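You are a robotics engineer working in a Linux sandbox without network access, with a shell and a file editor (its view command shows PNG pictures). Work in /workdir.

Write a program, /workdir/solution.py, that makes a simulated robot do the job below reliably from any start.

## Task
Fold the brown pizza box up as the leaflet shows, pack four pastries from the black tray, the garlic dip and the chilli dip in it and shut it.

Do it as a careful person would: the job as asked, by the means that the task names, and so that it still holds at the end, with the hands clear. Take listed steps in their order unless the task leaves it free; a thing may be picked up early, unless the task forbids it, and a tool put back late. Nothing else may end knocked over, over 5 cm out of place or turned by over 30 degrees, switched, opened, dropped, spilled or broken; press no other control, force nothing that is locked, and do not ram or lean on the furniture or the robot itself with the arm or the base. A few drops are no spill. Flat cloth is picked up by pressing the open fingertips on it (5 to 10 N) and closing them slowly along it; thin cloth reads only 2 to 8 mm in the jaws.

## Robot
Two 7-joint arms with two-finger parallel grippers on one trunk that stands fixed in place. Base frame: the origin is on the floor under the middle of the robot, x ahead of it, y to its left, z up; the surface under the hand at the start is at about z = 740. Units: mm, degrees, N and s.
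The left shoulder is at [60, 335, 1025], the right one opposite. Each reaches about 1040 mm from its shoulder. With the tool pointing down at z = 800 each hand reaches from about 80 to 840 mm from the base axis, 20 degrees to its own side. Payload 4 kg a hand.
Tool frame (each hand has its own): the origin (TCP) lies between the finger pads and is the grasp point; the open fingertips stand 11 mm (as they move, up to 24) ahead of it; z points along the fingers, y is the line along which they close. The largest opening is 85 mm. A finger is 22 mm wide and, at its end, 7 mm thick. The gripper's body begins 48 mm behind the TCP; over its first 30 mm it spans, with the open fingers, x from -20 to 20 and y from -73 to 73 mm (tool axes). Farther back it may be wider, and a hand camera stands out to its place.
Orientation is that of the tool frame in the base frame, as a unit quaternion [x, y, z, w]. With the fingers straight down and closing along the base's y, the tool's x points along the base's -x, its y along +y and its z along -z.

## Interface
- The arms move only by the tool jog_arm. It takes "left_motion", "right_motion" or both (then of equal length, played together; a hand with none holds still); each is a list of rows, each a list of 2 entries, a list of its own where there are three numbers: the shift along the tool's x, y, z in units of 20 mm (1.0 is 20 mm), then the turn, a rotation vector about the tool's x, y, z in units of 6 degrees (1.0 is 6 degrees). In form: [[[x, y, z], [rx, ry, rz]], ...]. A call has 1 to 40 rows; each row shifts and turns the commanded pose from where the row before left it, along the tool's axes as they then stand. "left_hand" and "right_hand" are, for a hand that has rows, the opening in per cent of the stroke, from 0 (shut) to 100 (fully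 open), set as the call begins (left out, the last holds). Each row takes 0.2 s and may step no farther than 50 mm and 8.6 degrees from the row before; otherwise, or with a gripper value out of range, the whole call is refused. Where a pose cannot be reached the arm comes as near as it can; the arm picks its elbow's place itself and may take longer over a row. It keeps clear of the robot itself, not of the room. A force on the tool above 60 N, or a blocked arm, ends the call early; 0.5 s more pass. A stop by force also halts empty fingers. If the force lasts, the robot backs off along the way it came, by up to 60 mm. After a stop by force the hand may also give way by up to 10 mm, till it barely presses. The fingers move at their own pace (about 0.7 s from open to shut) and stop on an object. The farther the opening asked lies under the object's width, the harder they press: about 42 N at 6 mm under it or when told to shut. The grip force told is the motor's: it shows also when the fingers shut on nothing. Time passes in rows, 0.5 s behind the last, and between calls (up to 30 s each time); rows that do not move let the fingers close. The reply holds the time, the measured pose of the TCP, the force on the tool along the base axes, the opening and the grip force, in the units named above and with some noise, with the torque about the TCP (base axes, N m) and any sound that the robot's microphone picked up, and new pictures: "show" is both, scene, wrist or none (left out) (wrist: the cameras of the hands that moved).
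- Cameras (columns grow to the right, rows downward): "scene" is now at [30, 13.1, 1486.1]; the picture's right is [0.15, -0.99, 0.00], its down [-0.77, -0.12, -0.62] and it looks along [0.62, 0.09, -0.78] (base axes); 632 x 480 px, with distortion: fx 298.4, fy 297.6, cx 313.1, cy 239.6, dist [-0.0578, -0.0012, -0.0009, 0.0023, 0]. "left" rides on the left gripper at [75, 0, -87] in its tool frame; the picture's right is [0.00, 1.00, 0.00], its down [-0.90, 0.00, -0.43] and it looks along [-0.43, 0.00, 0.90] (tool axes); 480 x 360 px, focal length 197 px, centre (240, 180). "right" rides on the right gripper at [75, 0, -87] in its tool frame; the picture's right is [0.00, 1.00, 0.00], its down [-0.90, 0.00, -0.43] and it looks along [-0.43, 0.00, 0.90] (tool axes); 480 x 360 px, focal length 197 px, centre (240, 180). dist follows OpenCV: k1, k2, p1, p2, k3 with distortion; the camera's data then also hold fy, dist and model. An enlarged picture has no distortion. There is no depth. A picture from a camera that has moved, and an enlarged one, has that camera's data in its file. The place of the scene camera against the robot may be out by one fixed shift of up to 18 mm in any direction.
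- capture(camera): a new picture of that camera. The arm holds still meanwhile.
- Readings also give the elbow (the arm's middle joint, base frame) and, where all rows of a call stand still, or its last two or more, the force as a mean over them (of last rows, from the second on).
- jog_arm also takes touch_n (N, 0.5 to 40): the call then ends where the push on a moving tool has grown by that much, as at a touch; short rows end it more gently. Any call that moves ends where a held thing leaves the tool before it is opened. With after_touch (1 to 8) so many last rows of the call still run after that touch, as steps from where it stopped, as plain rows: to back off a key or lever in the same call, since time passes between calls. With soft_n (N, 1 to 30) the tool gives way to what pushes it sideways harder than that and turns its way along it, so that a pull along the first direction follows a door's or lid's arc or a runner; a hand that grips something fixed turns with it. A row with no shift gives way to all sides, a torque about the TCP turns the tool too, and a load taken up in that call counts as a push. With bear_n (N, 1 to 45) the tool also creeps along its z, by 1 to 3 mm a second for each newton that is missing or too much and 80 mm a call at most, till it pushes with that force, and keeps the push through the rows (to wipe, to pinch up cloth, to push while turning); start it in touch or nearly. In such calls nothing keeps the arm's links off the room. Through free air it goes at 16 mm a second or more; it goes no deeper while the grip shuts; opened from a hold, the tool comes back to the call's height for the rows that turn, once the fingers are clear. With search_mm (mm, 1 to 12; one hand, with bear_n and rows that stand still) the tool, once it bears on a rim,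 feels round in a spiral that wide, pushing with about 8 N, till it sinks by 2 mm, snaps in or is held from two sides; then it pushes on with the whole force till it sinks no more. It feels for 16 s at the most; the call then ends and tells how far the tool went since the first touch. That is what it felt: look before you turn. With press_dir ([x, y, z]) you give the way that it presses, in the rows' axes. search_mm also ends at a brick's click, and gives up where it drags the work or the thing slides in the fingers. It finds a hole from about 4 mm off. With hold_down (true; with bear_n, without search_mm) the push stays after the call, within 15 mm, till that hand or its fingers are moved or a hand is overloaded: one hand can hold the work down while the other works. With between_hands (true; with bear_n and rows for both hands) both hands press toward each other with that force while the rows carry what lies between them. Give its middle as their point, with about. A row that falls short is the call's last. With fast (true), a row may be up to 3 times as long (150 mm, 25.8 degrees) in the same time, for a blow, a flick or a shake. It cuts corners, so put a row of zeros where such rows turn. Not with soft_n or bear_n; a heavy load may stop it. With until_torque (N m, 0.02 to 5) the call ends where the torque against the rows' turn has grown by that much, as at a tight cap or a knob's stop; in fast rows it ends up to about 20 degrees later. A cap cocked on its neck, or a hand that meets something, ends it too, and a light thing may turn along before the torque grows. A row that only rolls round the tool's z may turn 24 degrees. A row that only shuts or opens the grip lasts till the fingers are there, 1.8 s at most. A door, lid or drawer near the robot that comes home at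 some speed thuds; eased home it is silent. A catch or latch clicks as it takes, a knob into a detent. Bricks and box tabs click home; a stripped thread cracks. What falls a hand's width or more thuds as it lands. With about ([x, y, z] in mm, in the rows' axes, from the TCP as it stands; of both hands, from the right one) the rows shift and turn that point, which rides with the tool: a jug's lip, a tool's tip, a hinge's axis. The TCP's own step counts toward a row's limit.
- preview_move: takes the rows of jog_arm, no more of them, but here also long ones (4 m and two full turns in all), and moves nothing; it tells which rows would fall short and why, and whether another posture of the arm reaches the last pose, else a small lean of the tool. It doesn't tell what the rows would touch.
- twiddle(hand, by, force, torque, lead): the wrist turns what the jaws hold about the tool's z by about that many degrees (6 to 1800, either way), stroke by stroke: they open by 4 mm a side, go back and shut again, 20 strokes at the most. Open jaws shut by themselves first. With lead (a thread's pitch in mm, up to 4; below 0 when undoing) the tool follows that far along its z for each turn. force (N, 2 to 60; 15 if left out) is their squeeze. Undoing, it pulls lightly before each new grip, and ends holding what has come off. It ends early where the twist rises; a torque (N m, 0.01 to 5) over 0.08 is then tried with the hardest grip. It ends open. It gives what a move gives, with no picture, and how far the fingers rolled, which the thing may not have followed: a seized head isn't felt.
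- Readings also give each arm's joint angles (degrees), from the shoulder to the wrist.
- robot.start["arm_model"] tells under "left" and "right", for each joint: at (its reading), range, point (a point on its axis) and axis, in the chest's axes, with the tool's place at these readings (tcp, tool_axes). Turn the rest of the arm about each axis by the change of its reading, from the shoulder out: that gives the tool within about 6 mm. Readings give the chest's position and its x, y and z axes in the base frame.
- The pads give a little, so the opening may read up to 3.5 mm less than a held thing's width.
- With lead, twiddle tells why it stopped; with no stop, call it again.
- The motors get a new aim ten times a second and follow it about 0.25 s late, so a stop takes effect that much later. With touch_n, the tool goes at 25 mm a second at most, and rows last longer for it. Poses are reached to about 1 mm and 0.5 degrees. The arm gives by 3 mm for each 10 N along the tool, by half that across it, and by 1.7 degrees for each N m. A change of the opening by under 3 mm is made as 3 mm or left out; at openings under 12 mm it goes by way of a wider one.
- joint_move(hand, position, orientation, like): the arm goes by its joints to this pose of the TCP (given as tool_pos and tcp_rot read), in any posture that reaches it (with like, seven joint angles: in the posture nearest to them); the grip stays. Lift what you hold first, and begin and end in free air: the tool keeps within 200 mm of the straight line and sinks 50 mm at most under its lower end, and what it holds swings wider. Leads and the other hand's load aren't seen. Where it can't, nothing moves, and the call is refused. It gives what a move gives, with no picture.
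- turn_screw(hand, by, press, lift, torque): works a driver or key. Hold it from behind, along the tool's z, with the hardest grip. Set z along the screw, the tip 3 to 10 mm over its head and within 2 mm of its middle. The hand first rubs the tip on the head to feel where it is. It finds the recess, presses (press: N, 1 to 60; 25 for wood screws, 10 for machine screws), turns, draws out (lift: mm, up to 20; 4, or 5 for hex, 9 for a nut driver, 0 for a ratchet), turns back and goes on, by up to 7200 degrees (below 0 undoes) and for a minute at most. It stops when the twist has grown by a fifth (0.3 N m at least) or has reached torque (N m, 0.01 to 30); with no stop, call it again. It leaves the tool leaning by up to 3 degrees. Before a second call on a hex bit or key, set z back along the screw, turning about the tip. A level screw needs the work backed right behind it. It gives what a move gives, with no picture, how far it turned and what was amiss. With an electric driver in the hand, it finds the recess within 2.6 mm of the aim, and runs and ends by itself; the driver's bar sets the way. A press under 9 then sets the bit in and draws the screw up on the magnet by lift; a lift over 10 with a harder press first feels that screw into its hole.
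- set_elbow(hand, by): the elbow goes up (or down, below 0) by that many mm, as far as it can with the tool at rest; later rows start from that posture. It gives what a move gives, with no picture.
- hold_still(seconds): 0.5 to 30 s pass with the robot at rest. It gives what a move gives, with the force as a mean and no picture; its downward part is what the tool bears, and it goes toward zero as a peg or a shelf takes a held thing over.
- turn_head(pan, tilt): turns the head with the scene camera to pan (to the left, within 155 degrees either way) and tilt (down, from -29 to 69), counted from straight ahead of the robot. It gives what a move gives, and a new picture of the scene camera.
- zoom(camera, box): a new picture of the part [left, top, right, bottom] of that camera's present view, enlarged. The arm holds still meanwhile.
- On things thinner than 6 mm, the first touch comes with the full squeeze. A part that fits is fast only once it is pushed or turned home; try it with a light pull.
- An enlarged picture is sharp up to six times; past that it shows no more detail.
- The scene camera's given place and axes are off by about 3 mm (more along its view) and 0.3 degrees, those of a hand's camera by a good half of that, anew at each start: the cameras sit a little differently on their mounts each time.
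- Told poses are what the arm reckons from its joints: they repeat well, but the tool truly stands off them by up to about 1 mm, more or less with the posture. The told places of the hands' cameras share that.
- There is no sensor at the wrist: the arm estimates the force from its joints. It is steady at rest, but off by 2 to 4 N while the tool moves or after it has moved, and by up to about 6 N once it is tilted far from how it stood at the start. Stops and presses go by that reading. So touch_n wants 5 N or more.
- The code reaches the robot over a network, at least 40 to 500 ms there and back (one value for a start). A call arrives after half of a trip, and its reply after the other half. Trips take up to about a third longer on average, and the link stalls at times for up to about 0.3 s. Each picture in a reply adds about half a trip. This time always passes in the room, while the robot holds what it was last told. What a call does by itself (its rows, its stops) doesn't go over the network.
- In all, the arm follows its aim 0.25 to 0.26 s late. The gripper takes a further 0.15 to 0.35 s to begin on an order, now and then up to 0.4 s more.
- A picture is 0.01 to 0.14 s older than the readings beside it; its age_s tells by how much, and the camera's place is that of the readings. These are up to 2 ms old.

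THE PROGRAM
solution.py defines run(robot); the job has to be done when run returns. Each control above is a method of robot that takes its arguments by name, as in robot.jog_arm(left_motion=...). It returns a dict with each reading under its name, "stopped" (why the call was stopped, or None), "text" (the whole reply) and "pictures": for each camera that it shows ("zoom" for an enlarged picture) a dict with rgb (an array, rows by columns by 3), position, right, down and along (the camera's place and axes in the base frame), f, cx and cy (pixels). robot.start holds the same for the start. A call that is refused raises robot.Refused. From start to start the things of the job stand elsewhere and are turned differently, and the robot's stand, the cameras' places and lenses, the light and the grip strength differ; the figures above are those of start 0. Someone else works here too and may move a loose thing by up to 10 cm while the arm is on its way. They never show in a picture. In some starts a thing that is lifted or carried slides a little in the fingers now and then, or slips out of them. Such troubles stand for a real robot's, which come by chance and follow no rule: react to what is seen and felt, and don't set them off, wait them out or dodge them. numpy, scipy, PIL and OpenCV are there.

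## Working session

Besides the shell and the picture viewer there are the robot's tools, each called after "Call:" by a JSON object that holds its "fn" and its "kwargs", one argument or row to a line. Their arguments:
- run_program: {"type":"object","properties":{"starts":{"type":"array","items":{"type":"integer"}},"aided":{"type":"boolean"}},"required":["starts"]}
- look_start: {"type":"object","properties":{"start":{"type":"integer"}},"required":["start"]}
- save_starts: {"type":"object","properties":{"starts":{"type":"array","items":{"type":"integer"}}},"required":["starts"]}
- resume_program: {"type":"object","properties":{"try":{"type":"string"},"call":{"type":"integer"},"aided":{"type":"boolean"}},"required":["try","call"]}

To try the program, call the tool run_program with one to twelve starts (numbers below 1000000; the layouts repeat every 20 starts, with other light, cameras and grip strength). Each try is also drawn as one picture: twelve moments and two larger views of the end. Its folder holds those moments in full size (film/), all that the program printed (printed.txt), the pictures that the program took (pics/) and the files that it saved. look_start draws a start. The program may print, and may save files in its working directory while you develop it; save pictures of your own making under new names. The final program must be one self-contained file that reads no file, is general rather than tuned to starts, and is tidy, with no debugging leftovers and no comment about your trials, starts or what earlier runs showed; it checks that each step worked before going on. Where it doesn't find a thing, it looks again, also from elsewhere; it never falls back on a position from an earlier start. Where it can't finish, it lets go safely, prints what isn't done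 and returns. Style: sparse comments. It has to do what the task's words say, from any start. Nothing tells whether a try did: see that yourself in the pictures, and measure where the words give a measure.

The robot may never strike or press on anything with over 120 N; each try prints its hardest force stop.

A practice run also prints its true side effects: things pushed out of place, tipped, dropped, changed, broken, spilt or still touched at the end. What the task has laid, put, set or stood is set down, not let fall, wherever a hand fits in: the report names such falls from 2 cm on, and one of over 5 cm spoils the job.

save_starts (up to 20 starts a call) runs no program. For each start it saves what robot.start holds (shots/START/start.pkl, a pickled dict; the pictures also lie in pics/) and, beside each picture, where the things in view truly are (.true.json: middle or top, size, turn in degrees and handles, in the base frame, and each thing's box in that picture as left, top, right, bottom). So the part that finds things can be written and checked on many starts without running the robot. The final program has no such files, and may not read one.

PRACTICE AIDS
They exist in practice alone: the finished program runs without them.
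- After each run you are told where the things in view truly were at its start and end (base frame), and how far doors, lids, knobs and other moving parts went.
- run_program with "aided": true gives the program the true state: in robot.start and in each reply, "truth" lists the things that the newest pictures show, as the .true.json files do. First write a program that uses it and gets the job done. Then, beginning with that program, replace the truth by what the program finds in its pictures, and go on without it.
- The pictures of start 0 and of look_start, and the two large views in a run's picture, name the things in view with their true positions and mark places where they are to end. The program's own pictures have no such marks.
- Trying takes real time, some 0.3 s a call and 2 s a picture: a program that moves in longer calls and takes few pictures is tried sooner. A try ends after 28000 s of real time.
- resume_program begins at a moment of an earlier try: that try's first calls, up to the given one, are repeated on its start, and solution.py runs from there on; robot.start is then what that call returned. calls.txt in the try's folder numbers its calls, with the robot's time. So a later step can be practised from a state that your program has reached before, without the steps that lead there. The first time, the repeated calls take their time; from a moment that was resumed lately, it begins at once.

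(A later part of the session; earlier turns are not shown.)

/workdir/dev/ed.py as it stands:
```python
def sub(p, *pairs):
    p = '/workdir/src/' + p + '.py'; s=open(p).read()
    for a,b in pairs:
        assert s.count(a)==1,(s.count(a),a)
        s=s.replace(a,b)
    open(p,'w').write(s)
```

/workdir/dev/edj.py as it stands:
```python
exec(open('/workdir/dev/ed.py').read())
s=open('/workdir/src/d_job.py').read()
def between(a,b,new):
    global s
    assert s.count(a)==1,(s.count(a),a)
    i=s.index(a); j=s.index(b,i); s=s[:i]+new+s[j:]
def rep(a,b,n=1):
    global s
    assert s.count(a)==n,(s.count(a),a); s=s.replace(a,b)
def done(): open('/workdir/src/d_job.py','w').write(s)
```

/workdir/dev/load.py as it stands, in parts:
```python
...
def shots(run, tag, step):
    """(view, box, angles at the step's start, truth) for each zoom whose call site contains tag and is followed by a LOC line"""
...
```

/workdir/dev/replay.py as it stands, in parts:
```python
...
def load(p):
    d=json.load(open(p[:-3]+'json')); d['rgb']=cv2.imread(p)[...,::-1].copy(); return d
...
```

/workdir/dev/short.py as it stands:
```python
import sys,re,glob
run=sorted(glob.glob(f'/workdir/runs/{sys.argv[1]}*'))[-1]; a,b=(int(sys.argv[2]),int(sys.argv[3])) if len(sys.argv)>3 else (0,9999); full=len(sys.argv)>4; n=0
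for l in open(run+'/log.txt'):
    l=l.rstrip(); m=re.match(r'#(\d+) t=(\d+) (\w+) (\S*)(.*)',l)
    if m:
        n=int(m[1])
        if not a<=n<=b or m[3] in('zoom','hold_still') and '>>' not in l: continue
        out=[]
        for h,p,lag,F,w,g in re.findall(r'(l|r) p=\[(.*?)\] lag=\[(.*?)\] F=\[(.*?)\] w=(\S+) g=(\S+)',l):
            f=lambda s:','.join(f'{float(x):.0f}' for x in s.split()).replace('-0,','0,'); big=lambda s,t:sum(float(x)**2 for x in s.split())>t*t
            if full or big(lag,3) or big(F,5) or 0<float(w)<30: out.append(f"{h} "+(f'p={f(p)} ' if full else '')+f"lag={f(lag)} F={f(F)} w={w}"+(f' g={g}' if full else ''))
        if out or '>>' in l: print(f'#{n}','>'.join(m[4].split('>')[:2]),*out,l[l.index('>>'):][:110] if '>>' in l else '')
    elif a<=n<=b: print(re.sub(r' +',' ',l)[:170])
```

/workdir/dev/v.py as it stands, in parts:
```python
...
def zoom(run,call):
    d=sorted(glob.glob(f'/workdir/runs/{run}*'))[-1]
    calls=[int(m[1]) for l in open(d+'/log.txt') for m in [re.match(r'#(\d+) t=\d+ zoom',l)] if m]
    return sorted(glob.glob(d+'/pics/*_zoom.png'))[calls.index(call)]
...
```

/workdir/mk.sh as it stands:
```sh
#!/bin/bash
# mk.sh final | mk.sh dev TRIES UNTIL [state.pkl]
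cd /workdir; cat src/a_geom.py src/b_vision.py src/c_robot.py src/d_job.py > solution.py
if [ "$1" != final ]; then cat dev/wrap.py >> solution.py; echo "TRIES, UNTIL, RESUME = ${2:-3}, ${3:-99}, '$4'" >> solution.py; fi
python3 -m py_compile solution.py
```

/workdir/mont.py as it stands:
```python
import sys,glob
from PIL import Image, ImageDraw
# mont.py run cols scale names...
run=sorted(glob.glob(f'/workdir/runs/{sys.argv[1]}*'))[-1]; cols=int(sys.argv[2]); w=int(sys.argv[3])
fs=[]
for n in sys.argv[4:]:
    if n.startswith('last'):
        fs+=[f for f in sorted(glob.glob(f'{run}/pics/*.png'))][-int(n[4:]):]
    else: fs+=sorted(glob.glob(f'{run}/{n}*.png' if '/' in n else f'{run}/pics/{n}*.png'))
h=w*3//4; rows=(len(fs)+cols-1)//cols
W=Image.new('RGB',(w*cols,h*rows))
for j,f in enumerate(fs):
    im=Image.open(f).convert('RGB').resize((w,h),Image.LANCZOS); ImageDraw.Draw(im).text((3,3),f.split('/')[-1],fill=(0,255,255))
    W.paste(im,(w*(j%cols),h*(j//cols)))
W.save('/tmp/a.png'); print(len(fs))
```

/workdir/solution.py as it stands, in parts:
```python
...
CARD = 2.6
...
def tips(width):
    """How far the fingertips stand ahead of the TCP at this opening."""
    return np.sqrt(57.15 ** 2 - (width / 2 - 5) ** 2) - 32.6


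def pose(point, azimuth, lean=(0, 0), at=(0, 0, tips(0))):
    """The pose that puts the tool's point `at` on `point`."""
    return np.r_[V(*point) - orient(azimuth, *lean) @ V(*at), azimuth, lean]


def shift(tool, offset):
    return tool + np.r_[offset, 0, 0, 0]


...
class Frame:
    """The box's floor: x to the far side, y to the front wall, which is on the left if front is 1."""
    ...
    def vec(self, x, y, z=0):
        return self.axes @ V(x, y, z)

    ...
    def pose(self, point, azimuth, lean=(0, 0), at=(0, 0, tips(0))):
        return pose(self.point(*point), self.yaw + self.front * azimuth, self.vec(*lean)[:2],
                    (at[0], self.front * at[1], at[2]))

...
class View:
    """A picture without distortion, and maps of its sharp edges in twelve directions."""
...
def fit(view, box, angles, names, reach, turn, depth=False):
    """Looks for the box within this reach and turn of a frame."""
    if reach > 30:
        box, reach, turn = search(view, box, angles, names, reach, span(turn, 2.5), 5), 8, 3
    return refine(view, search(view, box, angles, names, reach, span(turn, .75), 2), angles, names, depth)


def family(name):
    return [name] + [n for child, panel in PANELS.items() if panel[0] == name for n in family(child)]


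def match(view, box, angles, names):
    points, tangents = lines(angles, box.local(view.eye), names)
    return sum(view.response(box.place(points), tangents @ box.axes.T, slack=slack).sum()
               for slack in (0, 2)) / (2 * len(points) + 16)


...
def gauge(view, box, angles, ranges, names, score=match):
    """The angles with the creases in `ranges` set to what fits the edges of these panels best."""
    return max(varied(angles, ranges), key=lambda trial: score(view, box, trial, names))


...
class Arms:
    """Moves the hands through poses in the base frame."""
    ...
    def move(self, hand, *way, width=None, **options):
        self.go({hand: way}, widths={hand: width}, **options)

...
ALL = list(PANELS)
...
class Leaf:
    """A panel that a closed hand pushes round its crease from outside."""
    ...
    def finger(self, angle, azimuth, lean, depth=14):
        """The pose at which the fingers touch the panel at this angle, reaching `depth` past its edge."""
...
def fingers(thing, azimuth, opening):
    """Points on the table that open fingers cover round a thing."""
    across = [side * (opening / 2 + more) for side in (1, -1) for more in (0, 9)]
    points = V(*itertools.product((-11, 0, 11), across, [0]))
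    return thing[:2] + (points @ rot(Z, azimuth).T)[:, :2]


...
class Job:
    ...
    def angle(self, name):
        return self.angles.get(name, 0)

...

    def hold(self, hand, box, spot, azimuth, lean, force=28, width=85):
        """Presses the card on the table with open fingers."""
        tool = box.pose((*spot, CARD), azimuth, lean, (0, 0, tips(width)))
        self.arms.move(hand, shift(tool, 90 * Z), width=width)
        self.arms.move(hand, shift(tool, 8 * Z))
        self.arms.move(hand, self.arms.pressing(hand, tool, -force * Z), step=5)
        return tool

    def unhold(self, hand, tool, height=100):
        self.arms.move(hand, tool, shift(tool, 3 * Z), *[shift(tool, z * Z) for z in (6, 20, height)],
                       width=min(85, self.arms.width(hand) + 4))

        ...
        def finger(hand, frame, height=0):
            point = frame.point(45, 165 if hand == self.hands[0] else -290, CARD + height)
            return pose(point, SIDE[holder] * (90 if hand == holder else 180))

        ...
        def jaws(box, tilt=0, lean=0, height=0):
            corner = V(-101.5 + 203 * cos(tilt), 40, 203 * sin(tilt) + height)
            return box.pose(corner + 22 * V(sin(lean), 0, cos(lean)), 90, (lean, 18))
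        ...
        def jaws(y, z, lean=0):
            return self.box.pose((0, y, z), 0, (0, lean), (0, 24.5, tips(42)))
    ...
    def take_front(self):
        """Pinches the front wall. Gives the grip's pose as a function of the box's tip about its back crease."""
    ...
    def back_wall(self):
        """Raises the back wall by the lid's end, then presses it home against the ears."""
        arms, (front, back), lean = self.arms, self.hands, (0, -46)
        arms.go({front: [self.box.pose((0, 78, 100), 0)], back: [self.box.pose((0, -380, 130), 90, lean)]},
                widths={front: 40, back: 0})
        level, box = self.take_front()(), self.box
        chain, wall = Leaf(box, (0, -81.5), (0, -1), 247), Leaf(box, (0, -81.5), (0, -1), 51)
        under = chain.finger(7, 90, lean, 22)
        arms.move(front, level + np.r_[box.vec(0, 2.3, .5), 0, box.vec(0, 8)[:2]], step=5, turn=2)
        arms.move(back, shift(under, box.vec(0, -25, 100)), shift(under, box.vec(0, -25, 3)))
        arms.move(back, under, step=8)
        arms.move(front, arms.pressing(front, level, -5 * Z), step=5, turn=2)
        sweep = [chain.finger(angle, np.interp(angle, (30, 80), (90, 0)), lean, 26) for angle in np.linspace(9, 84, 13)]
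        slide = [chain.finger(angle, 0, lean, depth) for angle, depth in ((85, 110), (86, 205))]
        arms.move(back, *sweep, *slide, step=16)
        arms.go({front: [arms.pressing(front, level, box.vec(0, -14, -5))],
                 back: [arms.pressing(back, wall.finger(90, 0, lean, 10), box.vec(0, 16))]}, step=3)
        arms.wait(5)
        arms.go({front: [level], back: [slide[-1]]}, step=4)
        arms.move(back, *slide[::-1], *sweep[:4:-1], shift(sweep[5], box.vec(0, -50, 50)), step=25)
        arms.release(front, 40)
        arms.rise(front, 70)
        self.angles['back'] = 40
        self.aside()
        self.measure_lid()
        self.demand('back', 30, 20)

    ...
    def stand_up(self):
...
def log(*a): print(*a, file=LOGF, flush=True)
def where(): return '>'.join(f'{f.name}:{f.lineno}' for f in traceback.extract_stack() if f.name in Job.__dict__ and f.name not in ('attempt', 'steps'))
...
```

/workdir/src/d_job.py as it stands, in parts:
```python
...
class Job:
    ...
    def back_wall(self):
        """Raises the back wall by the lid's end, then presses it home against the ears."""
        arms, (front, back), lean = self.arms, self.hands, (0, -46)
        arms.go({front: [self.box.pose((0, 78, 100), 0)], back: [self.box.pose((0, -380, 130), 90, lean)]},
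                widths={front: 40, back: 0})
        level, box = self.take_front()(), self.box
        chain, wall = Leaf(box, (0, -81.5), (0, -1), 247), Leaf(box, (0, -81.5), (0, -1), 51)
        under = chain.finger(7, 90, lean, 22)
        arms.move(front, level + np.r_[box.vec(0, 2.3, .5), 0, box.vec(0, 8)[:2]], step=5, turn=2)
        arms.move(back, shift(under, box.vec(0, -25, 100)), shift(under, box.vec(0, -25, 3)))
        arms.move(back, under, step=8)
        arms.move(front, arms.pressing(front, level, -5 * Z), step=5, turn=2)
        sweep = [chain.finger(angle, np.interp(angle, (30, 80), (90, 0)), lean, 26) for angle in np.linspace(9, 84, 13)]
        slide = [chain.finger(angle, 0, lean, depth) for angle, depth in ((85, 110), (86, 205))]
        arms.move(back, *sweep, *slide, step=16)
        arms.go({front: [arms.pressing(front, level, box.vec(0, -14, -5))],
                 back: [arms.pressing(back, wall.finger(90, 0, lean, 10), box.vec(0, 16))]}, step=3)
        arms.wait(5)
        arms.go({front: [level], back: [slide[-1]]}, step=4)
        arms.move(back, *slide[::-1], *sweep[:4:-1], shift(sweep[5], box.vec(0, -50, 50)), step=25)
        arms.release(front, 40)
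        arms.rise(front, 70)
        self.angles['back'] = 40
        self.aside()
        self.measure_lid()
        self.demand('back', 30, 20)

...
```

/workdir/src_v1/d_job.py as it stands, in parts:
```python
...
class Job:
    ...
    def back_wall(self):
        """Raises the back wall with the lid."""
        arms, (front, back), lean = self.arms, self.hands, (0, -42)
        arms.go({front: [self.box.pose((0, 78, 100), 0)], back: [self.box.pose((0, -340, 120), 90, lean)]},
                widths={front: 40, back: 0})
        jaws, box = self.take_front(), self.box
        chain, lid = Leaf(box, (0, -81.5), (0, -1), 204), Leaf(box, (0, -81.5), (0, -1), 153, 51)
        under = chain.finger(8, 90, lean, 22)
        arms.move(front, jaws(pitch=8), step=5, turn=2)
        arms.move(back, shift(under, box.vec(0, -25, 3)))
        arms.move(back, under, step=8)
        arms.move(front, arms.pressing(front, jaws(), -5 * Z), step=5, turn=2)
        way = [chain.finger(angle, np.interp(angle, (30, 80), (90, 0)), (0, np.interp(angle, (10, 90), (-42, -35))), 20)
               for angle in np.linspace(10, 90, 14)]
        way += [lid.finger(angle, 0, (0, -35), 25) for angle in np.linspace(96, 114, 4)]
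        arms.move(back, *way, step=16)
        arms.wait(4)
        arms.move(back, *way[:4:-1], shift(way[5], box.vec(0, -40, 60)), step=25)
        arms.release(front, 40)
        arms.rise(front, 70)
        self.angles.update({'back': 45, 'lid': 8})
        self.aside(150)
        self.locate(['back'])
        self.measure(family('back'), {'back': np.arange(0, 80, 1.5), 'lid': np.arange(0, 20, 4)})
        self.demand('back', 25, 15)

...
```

```bash
cd /workdir && python3 dev/short.py 090_start256 159 190 full | cut -c1-230; grep -E "LOC" runs/090_start256/log.txt | sed -n '14,21p' | cut -c1-150; python3 mont.py 090_start256 3 500 last3 film/09 film/10 film/11
```

```text
#159 lock_front:1254 l p=600,121,799,1,0,0 lag=3,-1,19 F=0,2,27 w=0.0 g=33.9 
#160 lock_front:1255 l p=605,119,847,1,0,0 lag=-1,1,0 F=-1,0,-2 w=0.0 g=31.2 
#161 lock_front:1256 l p=605,119,872,1,0,0 lag=-2,0,-1 F=1,-2,-1 w=0.0 g=30.9 
 EST Rs=90 Ls=90 Rfe=90 Lfe=90 Rbe=86 Lbe=84 fw=90 wt=88 iw=92 clicks 2 edge 399.0
=== 6 raise the back wall from call 161
#162 back_wall:1294 l p=555,118,864,1,0,0 lag=0,1,1 F=0,0,-2 w=39.9 g=0.0 r p=563,-357,887,91,1,-46 lag=1,1,1 F=2,-3,-1 w=0.0 g=35.4 
#163 back_wall:1296>take_front:1270 l p=539,118,849,1,-10,-0 lag=0,1,1 F=2,0,-1 w=39.9 g=0.0 
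 LOC [552.2 42.2],1.2 moved=5 score=0.63 err=[ 0.2 -0.8],-0.8 tilt=0 Rs=90 Ls=90 Rfe=90 Lfe=90 fw=89 wt=93 iw=87
#165 back_wall:1296>take_front:1270 l p=546,120,780,1,-10,-0 lag=1,2,1 F=0,1,2 w=39.9 g=0.0 
#166 back_wall:1296>take_front:1270 l p=546,120,780,1,-10,-0 lag=0,2,1 F=0,1,1 w=9.6 g=43.6 
#167 back_wall:1299 l p=546,122,780,1,-10,8 lag=0,1,1 F=3,-1,2 w=9.6 g=43.8 
#168 back_wall:1300 r p=560,-323,771,91,1,-46 lag=0,0,-0 F=2,-3,-2 w=0.0 g=35.4 
#169 back_wall:1301 r p=559,-298,768,91,1,-46 lag=0,1,0 F=2,-3,-2 w=0.0 g=35.4 
#170 back_wall:1302 l p=545,120,777,1,-10,-0 lag=1,1,4 F=0,2,7 w=9.6 g=44.1 
#171 back_wall:1305 r p=554,-66,800,1,1,-46 lag=1,-1,0 F=2,-5,0 w=0.0 g=35.6 
#172 back_wall:1306 l p=544,111,778,1,-10,-0 lag=2,10,3 F=-4,10,7 w=9.6 g=43.6 r p=551,-52,801,1,1,-46 lag=3,-8,0 F=2,-16,-0 w=0.0 g=35.4 
#174 back_wall:1309 l p=546,120,780,1,-10,-0 lag=1,1,1 F=-1,1,0 w=9.6 g=43.7 r p=554,-66,800,1,1,-46 lag=1,0,0 F=3,-5,-2 w=0.0 g=35.1 
#175 back_wall:1310 r p=559,-286,940,73,1,-46 lag=1,0,0 F=3,-3,-2 w=0.0 g=35.5 
#176 back_wall:1311 l p=546,120,780,1,-10,-0 lag=1,1,1 F=-1,-1,-1 w=39.9 g=0.1 
#177 back_wall:1312 l p=546,120,850,1,-10,-0 lag=0,2,2 F=0,-2,-0 w=39.9 g=0.1 
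#178 back_wall:1314>aside:830 l p=548,252,955,1,0,10 lag=0,-1,-0 F=1,-2,-0 w=39.9 g=0.0 r p=561,-358,955,73,0,-10 lag=0,0,-1 F=1,0,-0 w=0.0 g=35.8 
 LOC [552.2 42.7],1.3 moved=1 score=0.49 err=[-0.8 -1.3],0.3 tilt=0 Rfe=90 Lfe=90 fw=89 wt=91 iw=88
 LOC [536. 43.4],0.4 moved=18 score=0.05 err=[-17. -0.6],-0.6 tilt=0 Rfe=90 Lfe=90 fw=89 wt=91 iw=88
 EST Rs=90 Ls=90 Rfe=90 Lfe=90 Rbe=86 Lbe=84 fw=90 wt=88 iw=92 bw=44 clicks 2 edge 399.0
   LOC [553.5  48.9],0.6 moved=0 score=0.66 err=[ 1.5 -2.1],0.6 tilt=0 Rs=85 Rfe=86 Rbe=85
   LOC [556.5  47.7],1.1 moved=4 score=0.53 err=[ 0.5 -1.3],0.1 tilt=0 Rs=87 Ls=82 Rbe=85 Lbe=83 fw=11 wt=6 iw=5
   LOC [556.8  47.2],1.1 moved=1 score=0.55 err=[ 0.8 -1.8],0.1 tilt=0 Rfe=87 Lfe=86 fw=50 wt=53 iw=29
   LOC [556.5  47.2],1.2 moved=0 score=0.74 err=[ 0.5 -1.8],0.2 tilt=0 Rfe=87 Lfe=86 fw=50 wt=53 iw=29
   LOC [556.5  40.2],1.0 moved=7 score=0.61 err=[-0.5 -1.8],-0.0 tilt=0 Rs=90 Ls=90 Rfe=90 Lfe=90 fw=90 wt=77 iw=102
   LOC [552.2  42.2],1.2 moved=5 score=0.63 err=[ 0.2 -0.8],-0.8 tilt=0 Rs=90 Ls=90 Rfe=90 Lfe=90 fw=89 wt=93 iw=87
   LOC [552.2  42.7],1.3 moved=1 score=0.49 err=[-0.8 -1.3],0.3 tilt=0 Rfe=90 Lfe=90 fw=89 wt=91 iw=88
   LOC [536.   43.4],0.4 moved=18 score=0.05 err=[-17.   -0.6],-0.6 tilt=0 Rfe=90 Lfe=90 fw=89 wt=91 iw=88
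6
```

View /tmp/a.png

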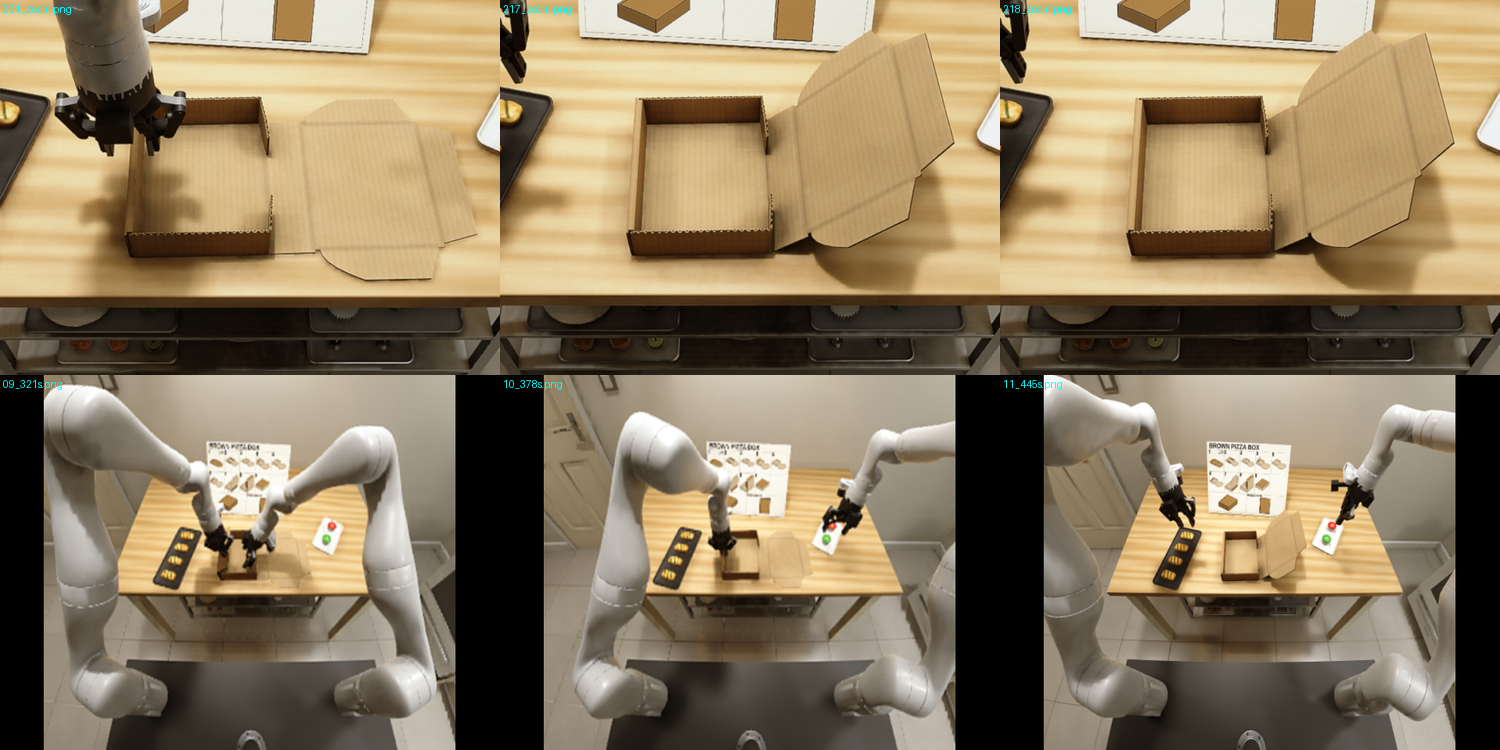

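```bash
cd /workdir && cat > /tmp/e.py <<'E'
exec(open('/workdir/dev/edj.py').read())
rep('''    def hold(self, hand, box, spot, azimuth, lean, force=28, width=85):
        """Presses the card on the table with open fingers."""
        tool = box.pose((*spot, CARD), azimuth, lean, (0, 0, tips(width)))
''','''    def hold(self, hand, box, spot, azimuth, lean, force=28, width=85, corner=0):
        """Presses the card on the table with the fingertips."""
        tool = box.pose((*spot, CARD), azimuth, lean, (corner, 0, tips(width)))
''',1)
rep('''        level, box = self.take_front()(), self.box
        chain, wall = Leaf(box, (0, -81.5), (0, -1), 247), Leaf(box, (0, -81.5), (0, -1), 51)
        under = chain.finger(7, 90, lean, 22)
''','''        jaws, box = self.take_front(), self.box
        chain, wall = Leaf(box, (0, -81.5), (0, -1), 247), Leaf(box, (0, -81.5), (0, -1), 51)
        level, under = jaws(), chain.finger(7, 90, lean, 22)
        if self.angle('back') < 15:
            # The crease is broken first: lifted by its end, the card might give at the lid's crease instead.
            held = self.hold(back, box, (0, -104), 90, lean, 22, width=0, corner=-11)
            arms.move(front, *map(jaws, (9, 18, 27, 36, 27, 18, 9, 0)), step=14)
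            self.unhold(back, held)
''',1)
rep("shift(under, box.vec(0, -25, 100)), shift(under, box.vec(0, -25, 3)))","shift(under, box.vec(0, -25, 100)), shift(under, box.vec(0, -25, 3)), width=0)",1)
done()
E
python3 /tmp/e.py && cat dev/peek.py; ./mk.sh dev 2 7 /workdir/runs/090_start256/state6.pkl; cat >> solution.py <<'E'
_go = Arms.go
def go(self, ways, *a, **k):
    if 'back_wall' in where() and len(ways) == 1 and len(next(iter(ways.values()))) in (8, 15) :
        (h, w), = ways.items()
        for part in ([w[:2], w[2:4], w[4:]] if len(w) == 8 else [w[:2], w[2:4], w[4:6], w[6:9], w[9:]]):
            _go(self, {h: part}, *a, **k); peek(self)
        return
    _go(self, ways, *a, **k)
def peek(self):
    r = self.robot.zoom(camera='scene', box=[200, 150, 460, 345])
    r = self.robot.hold_still(seconds=.5)
    log('   PEEK', [(t['name'][15:], round(t.get('now', t.get('tilt')))) for t in r['truth'] if t['name'][15:] in ('', ' back wall', ' lid', ' lid flap')])
Arms.go = go
E
```

```text
def peek(self):
    self.scene(self.box.point(0, 70, 40), 110); log('   TRUE', truth(self))
Job.front_wall = peek
```

Call:
{"fn": "resume_program", "kwargs": {
  "try": "090_start256",
  "call": 161,
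  "aided": true
}}

```text
start 256: the program ran to its end; ended at 479 s after 46 calls; force stops 0; side effects: none; picture: runs/091_start256/film.png
truly, at the start (base frame, mm): brown pizza box middle [566.0, 49.0, 741.0], turned 146.0 degrees; pastry middle [598.0, 335.0, 755.0], turned -103.0 degrees; brown pizza box inside top [565.0, 47.0, 743.0], turned 146.0 degrees; pastry middle [664.0, 319.0, 755.0], turned -100.0 degrees; pastry middle [532.0, 351.0, 755.0], turned -106.0 degrees; pastry middle [466.0, 367.0, 755.0], turned -109.0 degrees; garlic dip middle [638.0, -383.0, 756.0], turned 58.0 degrees; chilli dip middle [714.0, -431.0, 756.0], turned 58.0 degrees; brown pizza box left lid wing middle [542.0, -192.0, 741.0], turned to 0.0 degrees (shut 90.0, open 0.0); brown pizza box back wall middle [505.0, -40.0, 741.0], turned to -0.0 degrees (shut 90.0, open 0.0); brown pizza box left back ear middle [611.0, -111.0, 741.0], turned to 0.0 degrees (shut 90.0, open 0.0); brown pizza box lid middle [448.0, -124.0, 741.0], turned to -0.0 degrees (shut 90.0, open 0.0); brown pizza box lid flap middle [393.0, -204.0, 741.0], turned to 0.0 degrees (shut 90.0, open 0.0); brown pizza box left side middle [671.0, -23.0, 741.0], turned to 0.0 degrees (shut 90.0, open 0.0); brown pizza box right front ear middle [522.0, 209.0, 741.0], turned to -0.0 degrees (shut 90.0, open 0.0); brown pizza box right lid wing middle [350.0, -61.0, 741.0], turned to 0.0 degrees (shut 90.0, open 0.0)
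truly, at the end (base frame, mm): brown pizza box middle [552.0, 44.0, 741.0], turned -179.0 degrees; pastry middle [598.0, 335.0, 755.0], turned -103.0 degrees; brown pizza box inside top [552.0, 42.0, 743.0], turned -179.0 degrees; pastry middle [664.0, 319.0, 755.0], turned -100.0 degrees; pastry middle [532.0, 351.0, 755.0], turned -106.0 degrees; pastry middle [466.0, 367.0, 755.0], turned -109.0 degrees; garlic dip middle [638.0, -383.0, 756.0], turned 58.0 degrees; chilli dip middle [714.0, -431.0, 756.0], turned 58.0 degrees; brown pizza box lid flap middle [557.0, -209.0, 888.0], turned to 1.2 degrees (shut 90.0, open 0.0); brown pizza box wall top middle [550.0, 122.0, 792.0], turned to 90.9 degrees (shut 90.0, open 0.0); brown pizza box front wall middle [550.0, 126.0, 767.0], turned to 89.4 degrees (shut 90.0, open 0.0); black tray middle [565.0, 343.0, 745.0], turned -104.0 degrees; brown pizza box inner wall middle [550.0, 118.0, 767.0], turned to 88.3 degrees (shut 90.0, open 0.0); brown pizza box right front ear middle [478.0, 121.0, 767.0], turned to 89.6 degrees (shut 90.0, open 0.0); white tray middle [676.0, -407.0, 745.0], turned 58.0 degrees; brown pizza box lid middle [555.0, -135.0, 824.0], turned to -0.1 degrees (shut 90.0, open 0.0)
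truly, parts that move: brown pizza box left lid wing turns from 90 (shut) to 0 (open) degrees: 0 at the start, 0 to 0.1 on the way, 0.1 at the end; brown pizza box back wall turns from 90 (shut) to 0 (open) degrees: -0 at the start, -0 to 90.6 on the way, 83 at the end; brown pizza box left back ear turns from 90 (shut) to 0 (open) degrees: 0 at the start, -39 to 145.6 on the way, 89.1 at the end; brown pizza box lid turns from 90 (shut) to 0 (open) degrees: -0 at the start, -0.8 to 12.3 on the way, -0.1 at the end; brown pizza box lid flap turns from 90 (shut) to 0 (open) degrees: 0 at the start, 0 to 1.9 on the way, 1.2 at the end; brown pizza box left side turns from 90 (shut) to 0 (open) degrees: 0 at the start, 0 to 149.3 on the way, 89.5 at the end; brown pizza box right front ear turns from 90 (shut) to 0 (open) degrees: -0 at the start, -63.4 to 149.7 on the way, 89.6 at the end; brown pizza box right lid wing turns from 90 (shut) to 0 (open) degrees: 0 at the start, 0 to 1.4 on the way, 1.4 at the end
```

```bash
cd /workdir && grep -vE "zoom|hold_still" runs/091_start256/log.txt | sed -E 's/back_wall:[0-9]+>?//; s/jog_arm //' | cut -c1-200
```

```text
=== 6 raise the back wall from call 161
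#162 t=400  l p=[555.2 118.2 864.3   1.    0.    0. ] lag=[0.1 1.1 1.3] F=[ 0.3 -0.2 -1.7] w=39.9 g=0.1 r p=[ 563.3 -357.3  886.9   91.     0.8  -46. ] lag=[0.8 0.5 1. ] F=[ 1.8 -2.9 -0.9] w=0.0 g=35.
#163 t=402 take_front:1270>pinch:944>hover:926 l p=[538.8 117.9 848.9   1.  -10.   -0.2] lag=[0.7 0.6 1.4] F=[ 2.1  0.3 -0.8] w=39.9 g=0.0 
   LOC [552.2  42.4],1.3 moved=5 score=0.63 err=[ 0.2 -0.6],-0.7 tilt=0 Rs=90 Ls=90 Rfe=90 Lfe=90 fw=89 wt=93 iw=87
#165 t=405 take_front:1270>pinch:946 l p=[546.3 120.3 780.    1.3 -10.   -0.2] lag=[0.8 1.2 0.9] F=[ 0.3 -0.1  1.4] w=39.9 g=0.0 
#166 t=407 take_front:1270>pinch:947 l p=[546.3 120.3 780.    1.3 -10.   -0.2] lag=[0.7 1.2 1. ] F=[ 0.7 -0.5  1.5] w=9.6 g=44.3 
#167 t=410 hold:934 r p=[554.8 -71.4 857.4  91.3   1.  -46. ] lag=[ 0.7 -0.8 -0.1] F=[ 2.3 -3.4 -1.3] w=0.0 g=35.4 
#168 t=412 hold:935 r p=[554.8 -71.4 775.4  91.3   1.  -46. ] lag=[0.6 0.3 1. ] F=[ 1.4 -2.9 -2.8] w=0.0 g=35.0 
#169 t=414 hold:936 r p=[551.6 -73.3 754.6  91.3   1.  -46. ] lag=[ 2.7  0.9 12. ] F=[ 0.1 -4.2 20.3] w=0.0 g=34.1 
#170 t=415  l p=[546.7 100.2 827.3  -0.3  -9.8 -18. ] lag=[0.1 2.1 0.5] F=[-2.4  1.8 -1.5] w=9.6 g=43.4 
   PEEK [('', 18), ('', 0), ('', 0), ('', 0), ('', 0), ('', 0), ('', 0), (' back wall', 18)]
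#171 t=419  l p=[547.5  66.4 866.1  -2.   -9.9 -35.8] lag=[0.  2.1 1.3] F=[ 0.6  3.9 -0.9] w=9.6 g=43.5 
   PEEK [('', 36), ('', 0), ('', 0), ('', 0), ('', 0), ('', 0), ('', 0), (' back wall', 36)]
#172 t=423  l p=[546.3 120.3 780.    1.3 -10.   -0.2] lag=[0.2 1.5 1.7] F=[-1.6  3.4  2.1] w=9.6 g=44.1 
   PEEK [('', 0), ('', 0), ('', 0), ('', 0), ('', 0), ('', 0), ('', 0), (' back wall', 0)]
#173 t=427 unhold:940 r p=[554.8 -71.4 867.4  91.3   1.  -46. ] lag=[ 1.5 -0.2 -0.4] F=[ 1.4 -3.1 -2.5] w=2.7 g=0.0 
#174 t=429  l p=[546.2 122.6 780.5   1.3 -10.2   7.8] lag=[0.2 1.4 1.6] F=[ 0.  -0.6  1.3] w=9.6 g=43.9 
#175 t=432  r p=[ 560.4 -322.7  770.8   91.3    1.   -46. ] lag=[ 0.2 -0.2  0.2] F=[ 2.8 -3.9 -1.7] w=0.0 g=35.8 
#176 t=434  r p=[ 559.8 -297.8  767.8   91.3    1.   -46. ] lag=[ 0.4 -0.8 -0. ] F=[ 1.8 -2.5 -0.6] w=0.0 g=35.1 
#177 t=435  l p=[545.2 120.7 776.8   1.3 -10.   -0.2] lag=[1.3 0.7 4.8] F=[-0.9 -0.8  5.4] w=9.6 g=43.5 
#178 t=437  r p=[ 559.5 -284.1  795.9   91.3    1.   -46. ] lag=[ 0.3 -0.7  0.7] F=[ 2.4 -3.  -1.1] w=0.0 g=35.5 
   PEEK [('', 0), ('', 0), ('', 0), ('', 0), ('', 0), ('', 0), ('', 0), (' lid flap', 0), (' lid', 2)]
#179 t=440  r p=[ 559.1 -264.6  846.1   91.3    1.   -46. ] lag=[ 0.3 -0.3  0.2] F=[ 1.8 -3.  -3.6] w=0.0 g=33.7 
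   PEEK [('', 0), ('', 0), ('', 0), ('', 0), ('', 0), ('', 0), ('', 0), (' lid flap', 1), (' lid', 6)]
#180 t=443  r p=[ 558.4 -235.9  889.6   72.8    1.   -46. ] lag=[ 0.5 -0.8  0.6] F=[ 2.6 -3.7 -1.6] w=0.0 g=35.6 
   PEEK [('', 1), ('', 0), ('', 0), ('', 0), ('', 0), ('', 0), ('', 0), (' lid flap', 2), (' lid', 12)]
#181 t=447  r p=[ 557.2 -181.6  940.9   39.1    1.   -46. ] lag=[ 0.5 -0.7  0.3] F=[ 2.3 -2.9 -1.7] w=0.0 g=34.8 
   PEEK [('', 1), ('', 0), ('', 0), ('', 0), ('', 0), ('', 0), ('', 0), (' lid flap', 2), (' lid', 12)]
#182 t=453  r p=[554.7 -66.  799.6   1.3   1.  -46. ] lag=[ 0.8 -1.5  0.1] F=[ 2.  -3.1 -2. ] w=0.0 g=35.3 
   PEEK [('', 0), ('', 0), ('', 0), ('', 0), ('', 0), ('', 0), ('', 0), (' back wall', 81), (' lid', 1)]
#183 t=457  l p=[544.1 110.8 778.    1.3 -10.   -0.2] lag=[1.9 9.7 3.1] F=[ 0.2 10.4  4.9] w=9.6 g=43.9 r p=[550.8 -51.9 800.8   1.3   1.  -46. ] lag=[ 3.1 -8.4  0.2] F=[  3.1 -16.7  -0.8] w=0.0 g=35.
#185 t=464  l p=[546.3 120.3 780.    1.3 -10.   -0.2] lag=[1.1 1.2 1.5] F=[0.2 0.3 3. ] w=9.6 g=43.8 r p=[554.7 -66.  799.6   1.3   1.  -46. ] lag=[ 1.  -0.7 -0. ] F=[ 0.7 -4.  -0.6] w=0.0 g=35.1 
#186 t=471  r p=[ 559.6 -285.9  939.6   72.8    1.   -46. ] lag=[ 0.7 -1.3 -0.6] F=[ 1.8 -3.2 -1.4] w=0.0 g=34.7 
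#187 t=473  l p=[546.3 120.3 780.    1.3 -10.   -0.2] lag=[0.4 1.6 0.6] F=[-0.5 -1.   0.6] w=39.9 g=0.0 
#188 t=474  l p=[546.3 120.3 850.    1.3 -10.   -0.2] lag=[0.8 1.4 1.4] F=[ 0.4  0.8 -0.2] w=39.9 g=0.0 
#189 t=477 aside:830 l p=[547.6 252.4 955.1   1.3   0.   10. ] lag=[1.1 1.6 1.3] F=[2.4 0.1 0.3] w=39.9 g=0.0 r p=[ 561.2 -357.5  955.1   72.8    0.   -10. ] lag=[ 0.7 -0.4 -0.5] F=[ 0.1 -0.3 -0.9] w=
   LOC [551.5  42.7],1.2 moved=1 score=0.81 err=[-0.5 -1.3],0.2 tilt=0 Rfe=90 Lfe=90 fw=89 wt=91 iw=88
   LOC [536.2  43.7],0.3 moved=18 score=0.06 err=[-15.8  -0.3],-0.7 tilt=0 Rfe=90 Lfe=90 fw=89 wt=91 iw=88
   EST Rs=90 Ls=90 Rfe=90 Lfe=90 Rbe=86 Lbe=84 fw=90 wt=88 iw=92 bw=40 clicks 2 edge 399.0
```

```bash
cd /workdir && sed -n '/^_go = Arms.go/,$p' solution.py > dev/peek_back.py && cat > /tmp/e.py <<'E'
exec(open('/workdir/dev/edj.py').read())
between('''        level, under = jaws(), chain''','''        arms.move(front, level + np.r_''','''        level, under = jaws(), chain.finger(7, 90, lean, 22)

        def lifting(angle):
            slant = np.interp(angle, (15, 40, 66, 84), (-46, -56, -56, -46))
            return chain.finger(angle, np.interp(angle, (66, 84), (90, 0)), (0, slant),
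                                np.interp(angle, (40, 52), (26, 70)))
        if self.angle('back') < 15:
            # The crease is broken first: lifted by its end, the card might give at the lid's crease instead.
            held = self.hold(back, box, (0, -106), 90, (0, -54), 22, width=0, corner=-11)
            arms.move(front, *map(jaws, np.r_[10:56:9, 45:-1:-9]), step=14)
            self.unhold(back, held, 60)
''')
rep("sweep = [chain.finger(angle, np.interp(angle, (30, 80), (90, 0)), lean, 26) for angle in np.linspace(9, 84, 13)]","sweep = [lifting(angle) for angle in np.linspace(9, 84, 13)]",1)
done()
E
python3 /tmp/e.py && sed -n '/def back_wall/,/self.demand/p' src/d_job.py; cat dev/edj.py
```

```text
    def back_wall(self):
        """Raises the back wall by the lid's end, then presses it home against the ears."""
        arms, (front, back), lean = self.arms, self.hands, (0, -46)
        arms.go({front: [self.box.pose((0, 78, 100), 0)], back: [self.box.pose((0, -380, 130), 90, lean)]},
                widths={front: 40, back: 0})
        jaws, box = self.take_front(), self.box
        chain, wall = Leaf(box, (0, -81.5), (0, -1), 247), Leaf(box, (0, -81.5), (0, -1), 51)
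        level, under = jaws(), chain.finger(7, 90, lean, 22)

        def lifting(angle):
            slant = np.interp(angle, (15, 40, 66, 84), (-46, -56, -56, -46))
            return chain.finger(angle, np.interp(angle, (66, 84), (90, 0)), (0, slant),
                                np.interp(angle, (40, 52), (26, 70)))
        if self.angle('back') < 15:
            # The crease is broken first: lifted by its end, the card might give at the lid's crease instead.
            held = self.hold(back, box, (0, -106), 90, (0, -54), 22, width=0, corner=-11)
            arms.move(front, *map(jaws, np.r_[10:56:9, 45:-1:-9]), step=14)
            self.unhold(back, held, 60)
        arms.move(front, level + np.r_[box.vec(0, 2.3, .5), 0, box.vec(0, 8)[:2]], step=5, turn=2)
        arms.move(back, shift(under, box.vec(0, -25, 100)), shift(under, box.vec(0, -25, 3)), width=0)
        arms.move(back, under, step=8)
        arms.move(front, arms.pressing(front, level, -5 * Z), step=5, turn=2)
        sweep = [lifting(angle) for angle in np.linspace(9, 84, 13)]
        slide = [chain.finger(angle, 0, lean, depth) for angle, depth in ((85, 110), (86, 205))]
        arms.move(back, *sweep, *slide, step=16)
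        arms.go({front: [arms.pressing(front, level, box.vec(0, -14, -5))],
                 back: [arms.pressing(back, wall.finger(90, 0, lean, 10), box.vec(0, 16))]}, step=3)
        arms.wait(5)
        arms.go({front: [level], back: [slide[-1]]}, step=4)
        arms.move(back, *slide[::-1], *sweep[:4:-1], shift(sweep[5], box.vec(0, -50, 50)), step=25)
        arms.release(front, 40)
        arms.rise(front, 70)
        self.angles['back'] = 40
        self.aside()
        self.measure_lid()
        self.demand('back', 30, 20)
exec(open('/workdir/dev/ed.py').read())
s=open('/workdir/src/d_job.py').read()
def between(a,b,new):
    global s
    assert s.count(a)==1,(s.count(a),a)
    i=s.index(a); j=s.index(b,i); s=s[:i]+new+s[j:]
def rep(a,b,n=1):
    global s
    assert s.count(a)==n,(s.count(a),a); s=s.replace(a,b)
def done(): open('/workdir/src/d_job.py','w').write(s)
```

```bash
cd /workdir && cat > /tmp/e.py <<'E'
exec(open('/workdir/dev/edj.py').read())
rep('''        arms, (front, back), lean = self.arms, self.hands, (0, -46)
''','''        arms, (front, back), lean = self.arms, self.hands, (0, -46)
        self.stand_up()
''',1)
done()
E
python3 /tmp/e.py; ./mk.sh dev 2 8 /workdir/runs/090_start256/state6.pkl; sed -i 's/in (8, 15)/in (11, 15)/; s/\[w\[:2\], w\[2:4\], w\[4:\]\] if len(w) == 8/[w[:6], w[6:]] if len(w) == 11/; s/\[w\[:2\], w\[2:4\], w\[4:6\], w\[6:9\], w\[9:\]\]/[w[:4], w[4:6], w[6:8], w[8:10], w[10:12], w[12:]]/; s/if t\[.name.\]\[15:\] in (..,/if t["name"].startswith("brown") and t["name"][15:] in ("",/' dev/peek_back.py; cat dev/peek_back.py >> solution.py; python3 -m py_compile solution.py; cat > /tmp/t.py <<'E'
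exec(open('/workdir/dev/load.py').read())
def test(v,b,ang,tag):
    names=[k for k in ALL if k not in family('back')]
    b=fit(v,b,ang,names,16,3)[0]
    s=gauge(v,b,{**ang,'lid':0},{'back':np.arange(0,66,.75)},ALL); k=gauge(v,b,{**ang,'back':8},{'lid':np.arange(30,100,2.)},ALL)
    print(tag,'straight',s['back'],*[round(match(v,b,s,n),2) for n in (ALL,family('back'))],'kinked',k['lid'],*[round(match(v,b,k,n),2) for n in (ALL,family('back'))])
fix,bd,ang=pickle.load(open('/tmp/088_start256_6.pkl','rb'))
for n in (235,253,289):
    p=f'/workdir/runs/088_start256/pics/{n}_zoom.png'; d=json.load(open(p[:-3]+'json')); d['rgb']=cv2.imread(p)[...,::-1].copy()
    test(View(d,fix),Frame(*bd['centre'][:2],bd['yaw'],1),ang,n)
for rn in sorted(glob.glob('/workdir/runs/087*')+glob.glob('/workdir/runs/080*')+glob.glob('/workdir/runs/090*')):
    S=[s for s in shots(rn,'measure_lid',6)]
    L=open(rn+'/log.txt').read()
    if S: test(S[0][1],S[0][2],S[0][3],rn[-8:])
E
python3 /tmp/t.py
```

```text
235 straight 15.75 0.62 0.07 kinked 76.0 0.82 0.75
253 straight 13.5 0.61 0.07 kinked 74.0 0.86 0.9
289 straight 12.75 0.61 0.08 kinked 72.0 0.79 0.71
start223 straight 40.5 1.05 1.23 kinked 34.0 0.74 0.3
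start229 straight 39.75 0.95 0.97 kinked 36.0 0.63 0.12
start230 straight 40.5 0.86 1.02 kinked 34.0 0.6 0.27
start231 straight 40.5 0.75 0.79 kinked 30.0 0.55 0.2
start232 straight 41.25 1.11 1.19 kinked 36.0 0.76 0.23
start233 straight 40.5 0.98 1.12 kinked 30.0 0.62 -0.03
start236 straight 41.25 0.91 1.04 kinked 34.0 0.65 0.26
start240 straight 40.5 1.02 1.08 kinked 34.0 0.72 0.19
start241 straight 42.0 0.94 1.05 kinked 32.0 0.67 0.24
start242 straight 40.5 1.03 1.38 kinked 30.0 0.65 0.28
start243 straight 41.25 0.99 1.08 kinked 34.0 0.72 0.29
start244 straight 39.75 1.14 1.25 kinked 80.0 0.79 0.29
start245 straight 39.75 1.02 1.29 kinked 34.0 0.66 0.28
start246 straight 46.5 0.9 1.02 kinked 40.0 0.61 0.23
start247 straight 41.25 1.06 1.12 kinked 36.0 0.74 0.26
start248 straight 40.5 0.87 0.98 kinked 34.0 0.61 0.2
start249 straight 39.75 1.02 1.0 kinked 34.0 0.73 0.15
start256 straight 44.25 0.84 0.95 kinked 38.0 0.58 0.23
```

Call:
{"fn": "resume_program", "kwargs": {
  "try": "090_start256",
  "call": 161,
  "aided": true
}}

```text
start 256: the program ran to its end; ended at 572 s after 82 calls; force stops 0; side effects: none; picture: runs/092_start256/film.png
truly, at the start (base frame, mm): brown pizza box middle [566.0, 49.0, 741.0], turned 146.0 degrees; pastry middle [598.0, 335.0, 755.0], turned -103.0 degrees; brown pizza box inside top [565.0, 47.0, 743.0], turned 146.0 degrees; pastry middle [664.0, 319.0, 755.0], turned -100.0 degrees; pastry middle [532.0, 351.0, 755.0], turned -106.0 degrees; pastry middle [466.0, 367.0, 755.0], turned -109.0 degrees; garlic dip middle [638.0, -383.0, 756.0], turned 58.0 degrees; chilli dip middle [714.0, -431.0, 756.0], turned 58.0 degrees; brown pizza box left lid wing middle [542.0, -192.0, 741.0], turned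 to 0.0 degrees (shut 90.0, open 0.0); brown pizza box back wall middle [505.0, -40.0, 741.0], turned to -0.0 degrees (shut 90.0, open 0.0); brown pizza box left back ear middle [611.0, -111.0, 741.0], turned to 0.0 degrees (shut 90.0, open 0.0); brown pizza box lid middle [448.0, -124.0, 741.0], turned to -0.0 degrees (shut 90.0, open 0.0); brown pizza box lid flap middle [393.0, -204.0, 741.0], turned to 0.0 degrees (shut 90.0, open 0.0); brown pizza box left side middle [671.0, -23.0, 741.0], turned to 0.0 degrees (shut 90.0, open 0.0); brown pizza box right front ear middle [522.0, 209.0, 741.0], turned to -0.0 degrees (shut 90.0, open 0.0); brown pizza box right lid wing middle [350.0, -61.0, 741.0], turned to 0.0 degrees (shut 90.0, open 0.0)
truly, at the end (base frame, mm): brown pizza box middle [553.0, 20.0, 795.0], turned -179.0 degrees; pastry middle [598.0, 335.0, 755.0], turned -103.0 degrees; brown pizza box inside top [553.0, 18.0, 795.0], turned -179.0 degrees; pastry middle [664.0, 319.0, 755.0], turned -100.0 degrees; pastry middle [532.0, 351.0, 755.0], turned -106.0 degrees; pastry middle [466.0, 367.0, 755.0], turned -109.0 degrees; garlic dip middle [638.0, -383.0, 756.0], turned 58.0 degrees; chilli dip middle [714.0, -431.0, 756.0], turned 58.0 degrees; brown pizza box front wall middle [552.0, 65.0, 869.0], turned to 89.4 degrees (shut 90.0, open 0.0); brown pizza box lid flap middle [560.0, -262.0, 765.0], turned to 28.2 degrees (shut 90.0, open 0.0); brown pizza box inner wall middle [552.0, 59.0, 864.0], turned to 90.0 degrees (shut 90.0, open 0.0); brown pizza box wall top middle [552.0, 45.0, 886.0], turned to 89.2 degrees (shut 90.0, open 0.0); black tray middle [565.0, 343.0, 745.0], turned -104.0 degrees; white tray middle [676.0, -407.0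, 745.0], turned 58.0 degrees; brown pizza box lid middle [557.0, -169.0, 748.0], turned to 4.6 degrees (shut 90.0, open 0.0); brown pizza box left lid wing middle [669.0, -168.0, 761.0], turned to 43.5 degrees (shut 90.0, open 0.0)
truly, parts that move: brown pizza box left lid wing turns from 90 (shut) to 0 (open) degrees: 0 at the start, -0.3 to 79.2 on the way, 43.5 at the end; brown pizza box back wall turns from 90 (shut) to 0 (open) degrees: -0 at the start, -0 to 90.6 on the way, 41.3 at the end; brown pizza box left back ear turns from 90 (shut) to 0 (open) degrees: 0 at the start, 0 to 93.5 on the way, 85.8 at the end; brown pizza box lid turns from 90 (shut) to 0 (open) degrees: -0 at the start, -1.3 to 16.9 on the way, 4.6 at the end; brown pizza box lid flap turns from 90 (shut) to 0 (open) degrees: 0 at the start, -0.6 to 53.7 on the way, 28.2 at the end; brown pizza box left side turns from 90 (shut) to 0 (open) degrees: 0 at the start, 0 to 89.8 on the way, 89.5 at the end; brown pizza box right front ear turns from 90 (shut) to 0 (open) degrees: -0 at the start, -0 to 89.6 on the way, 89.6 at the end; brown pizza box right lid wing turns from 90 (shut) to 0 (open) degrees: 0 at the start, 0 to 79.6 on the way, 43.8 at the end
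```

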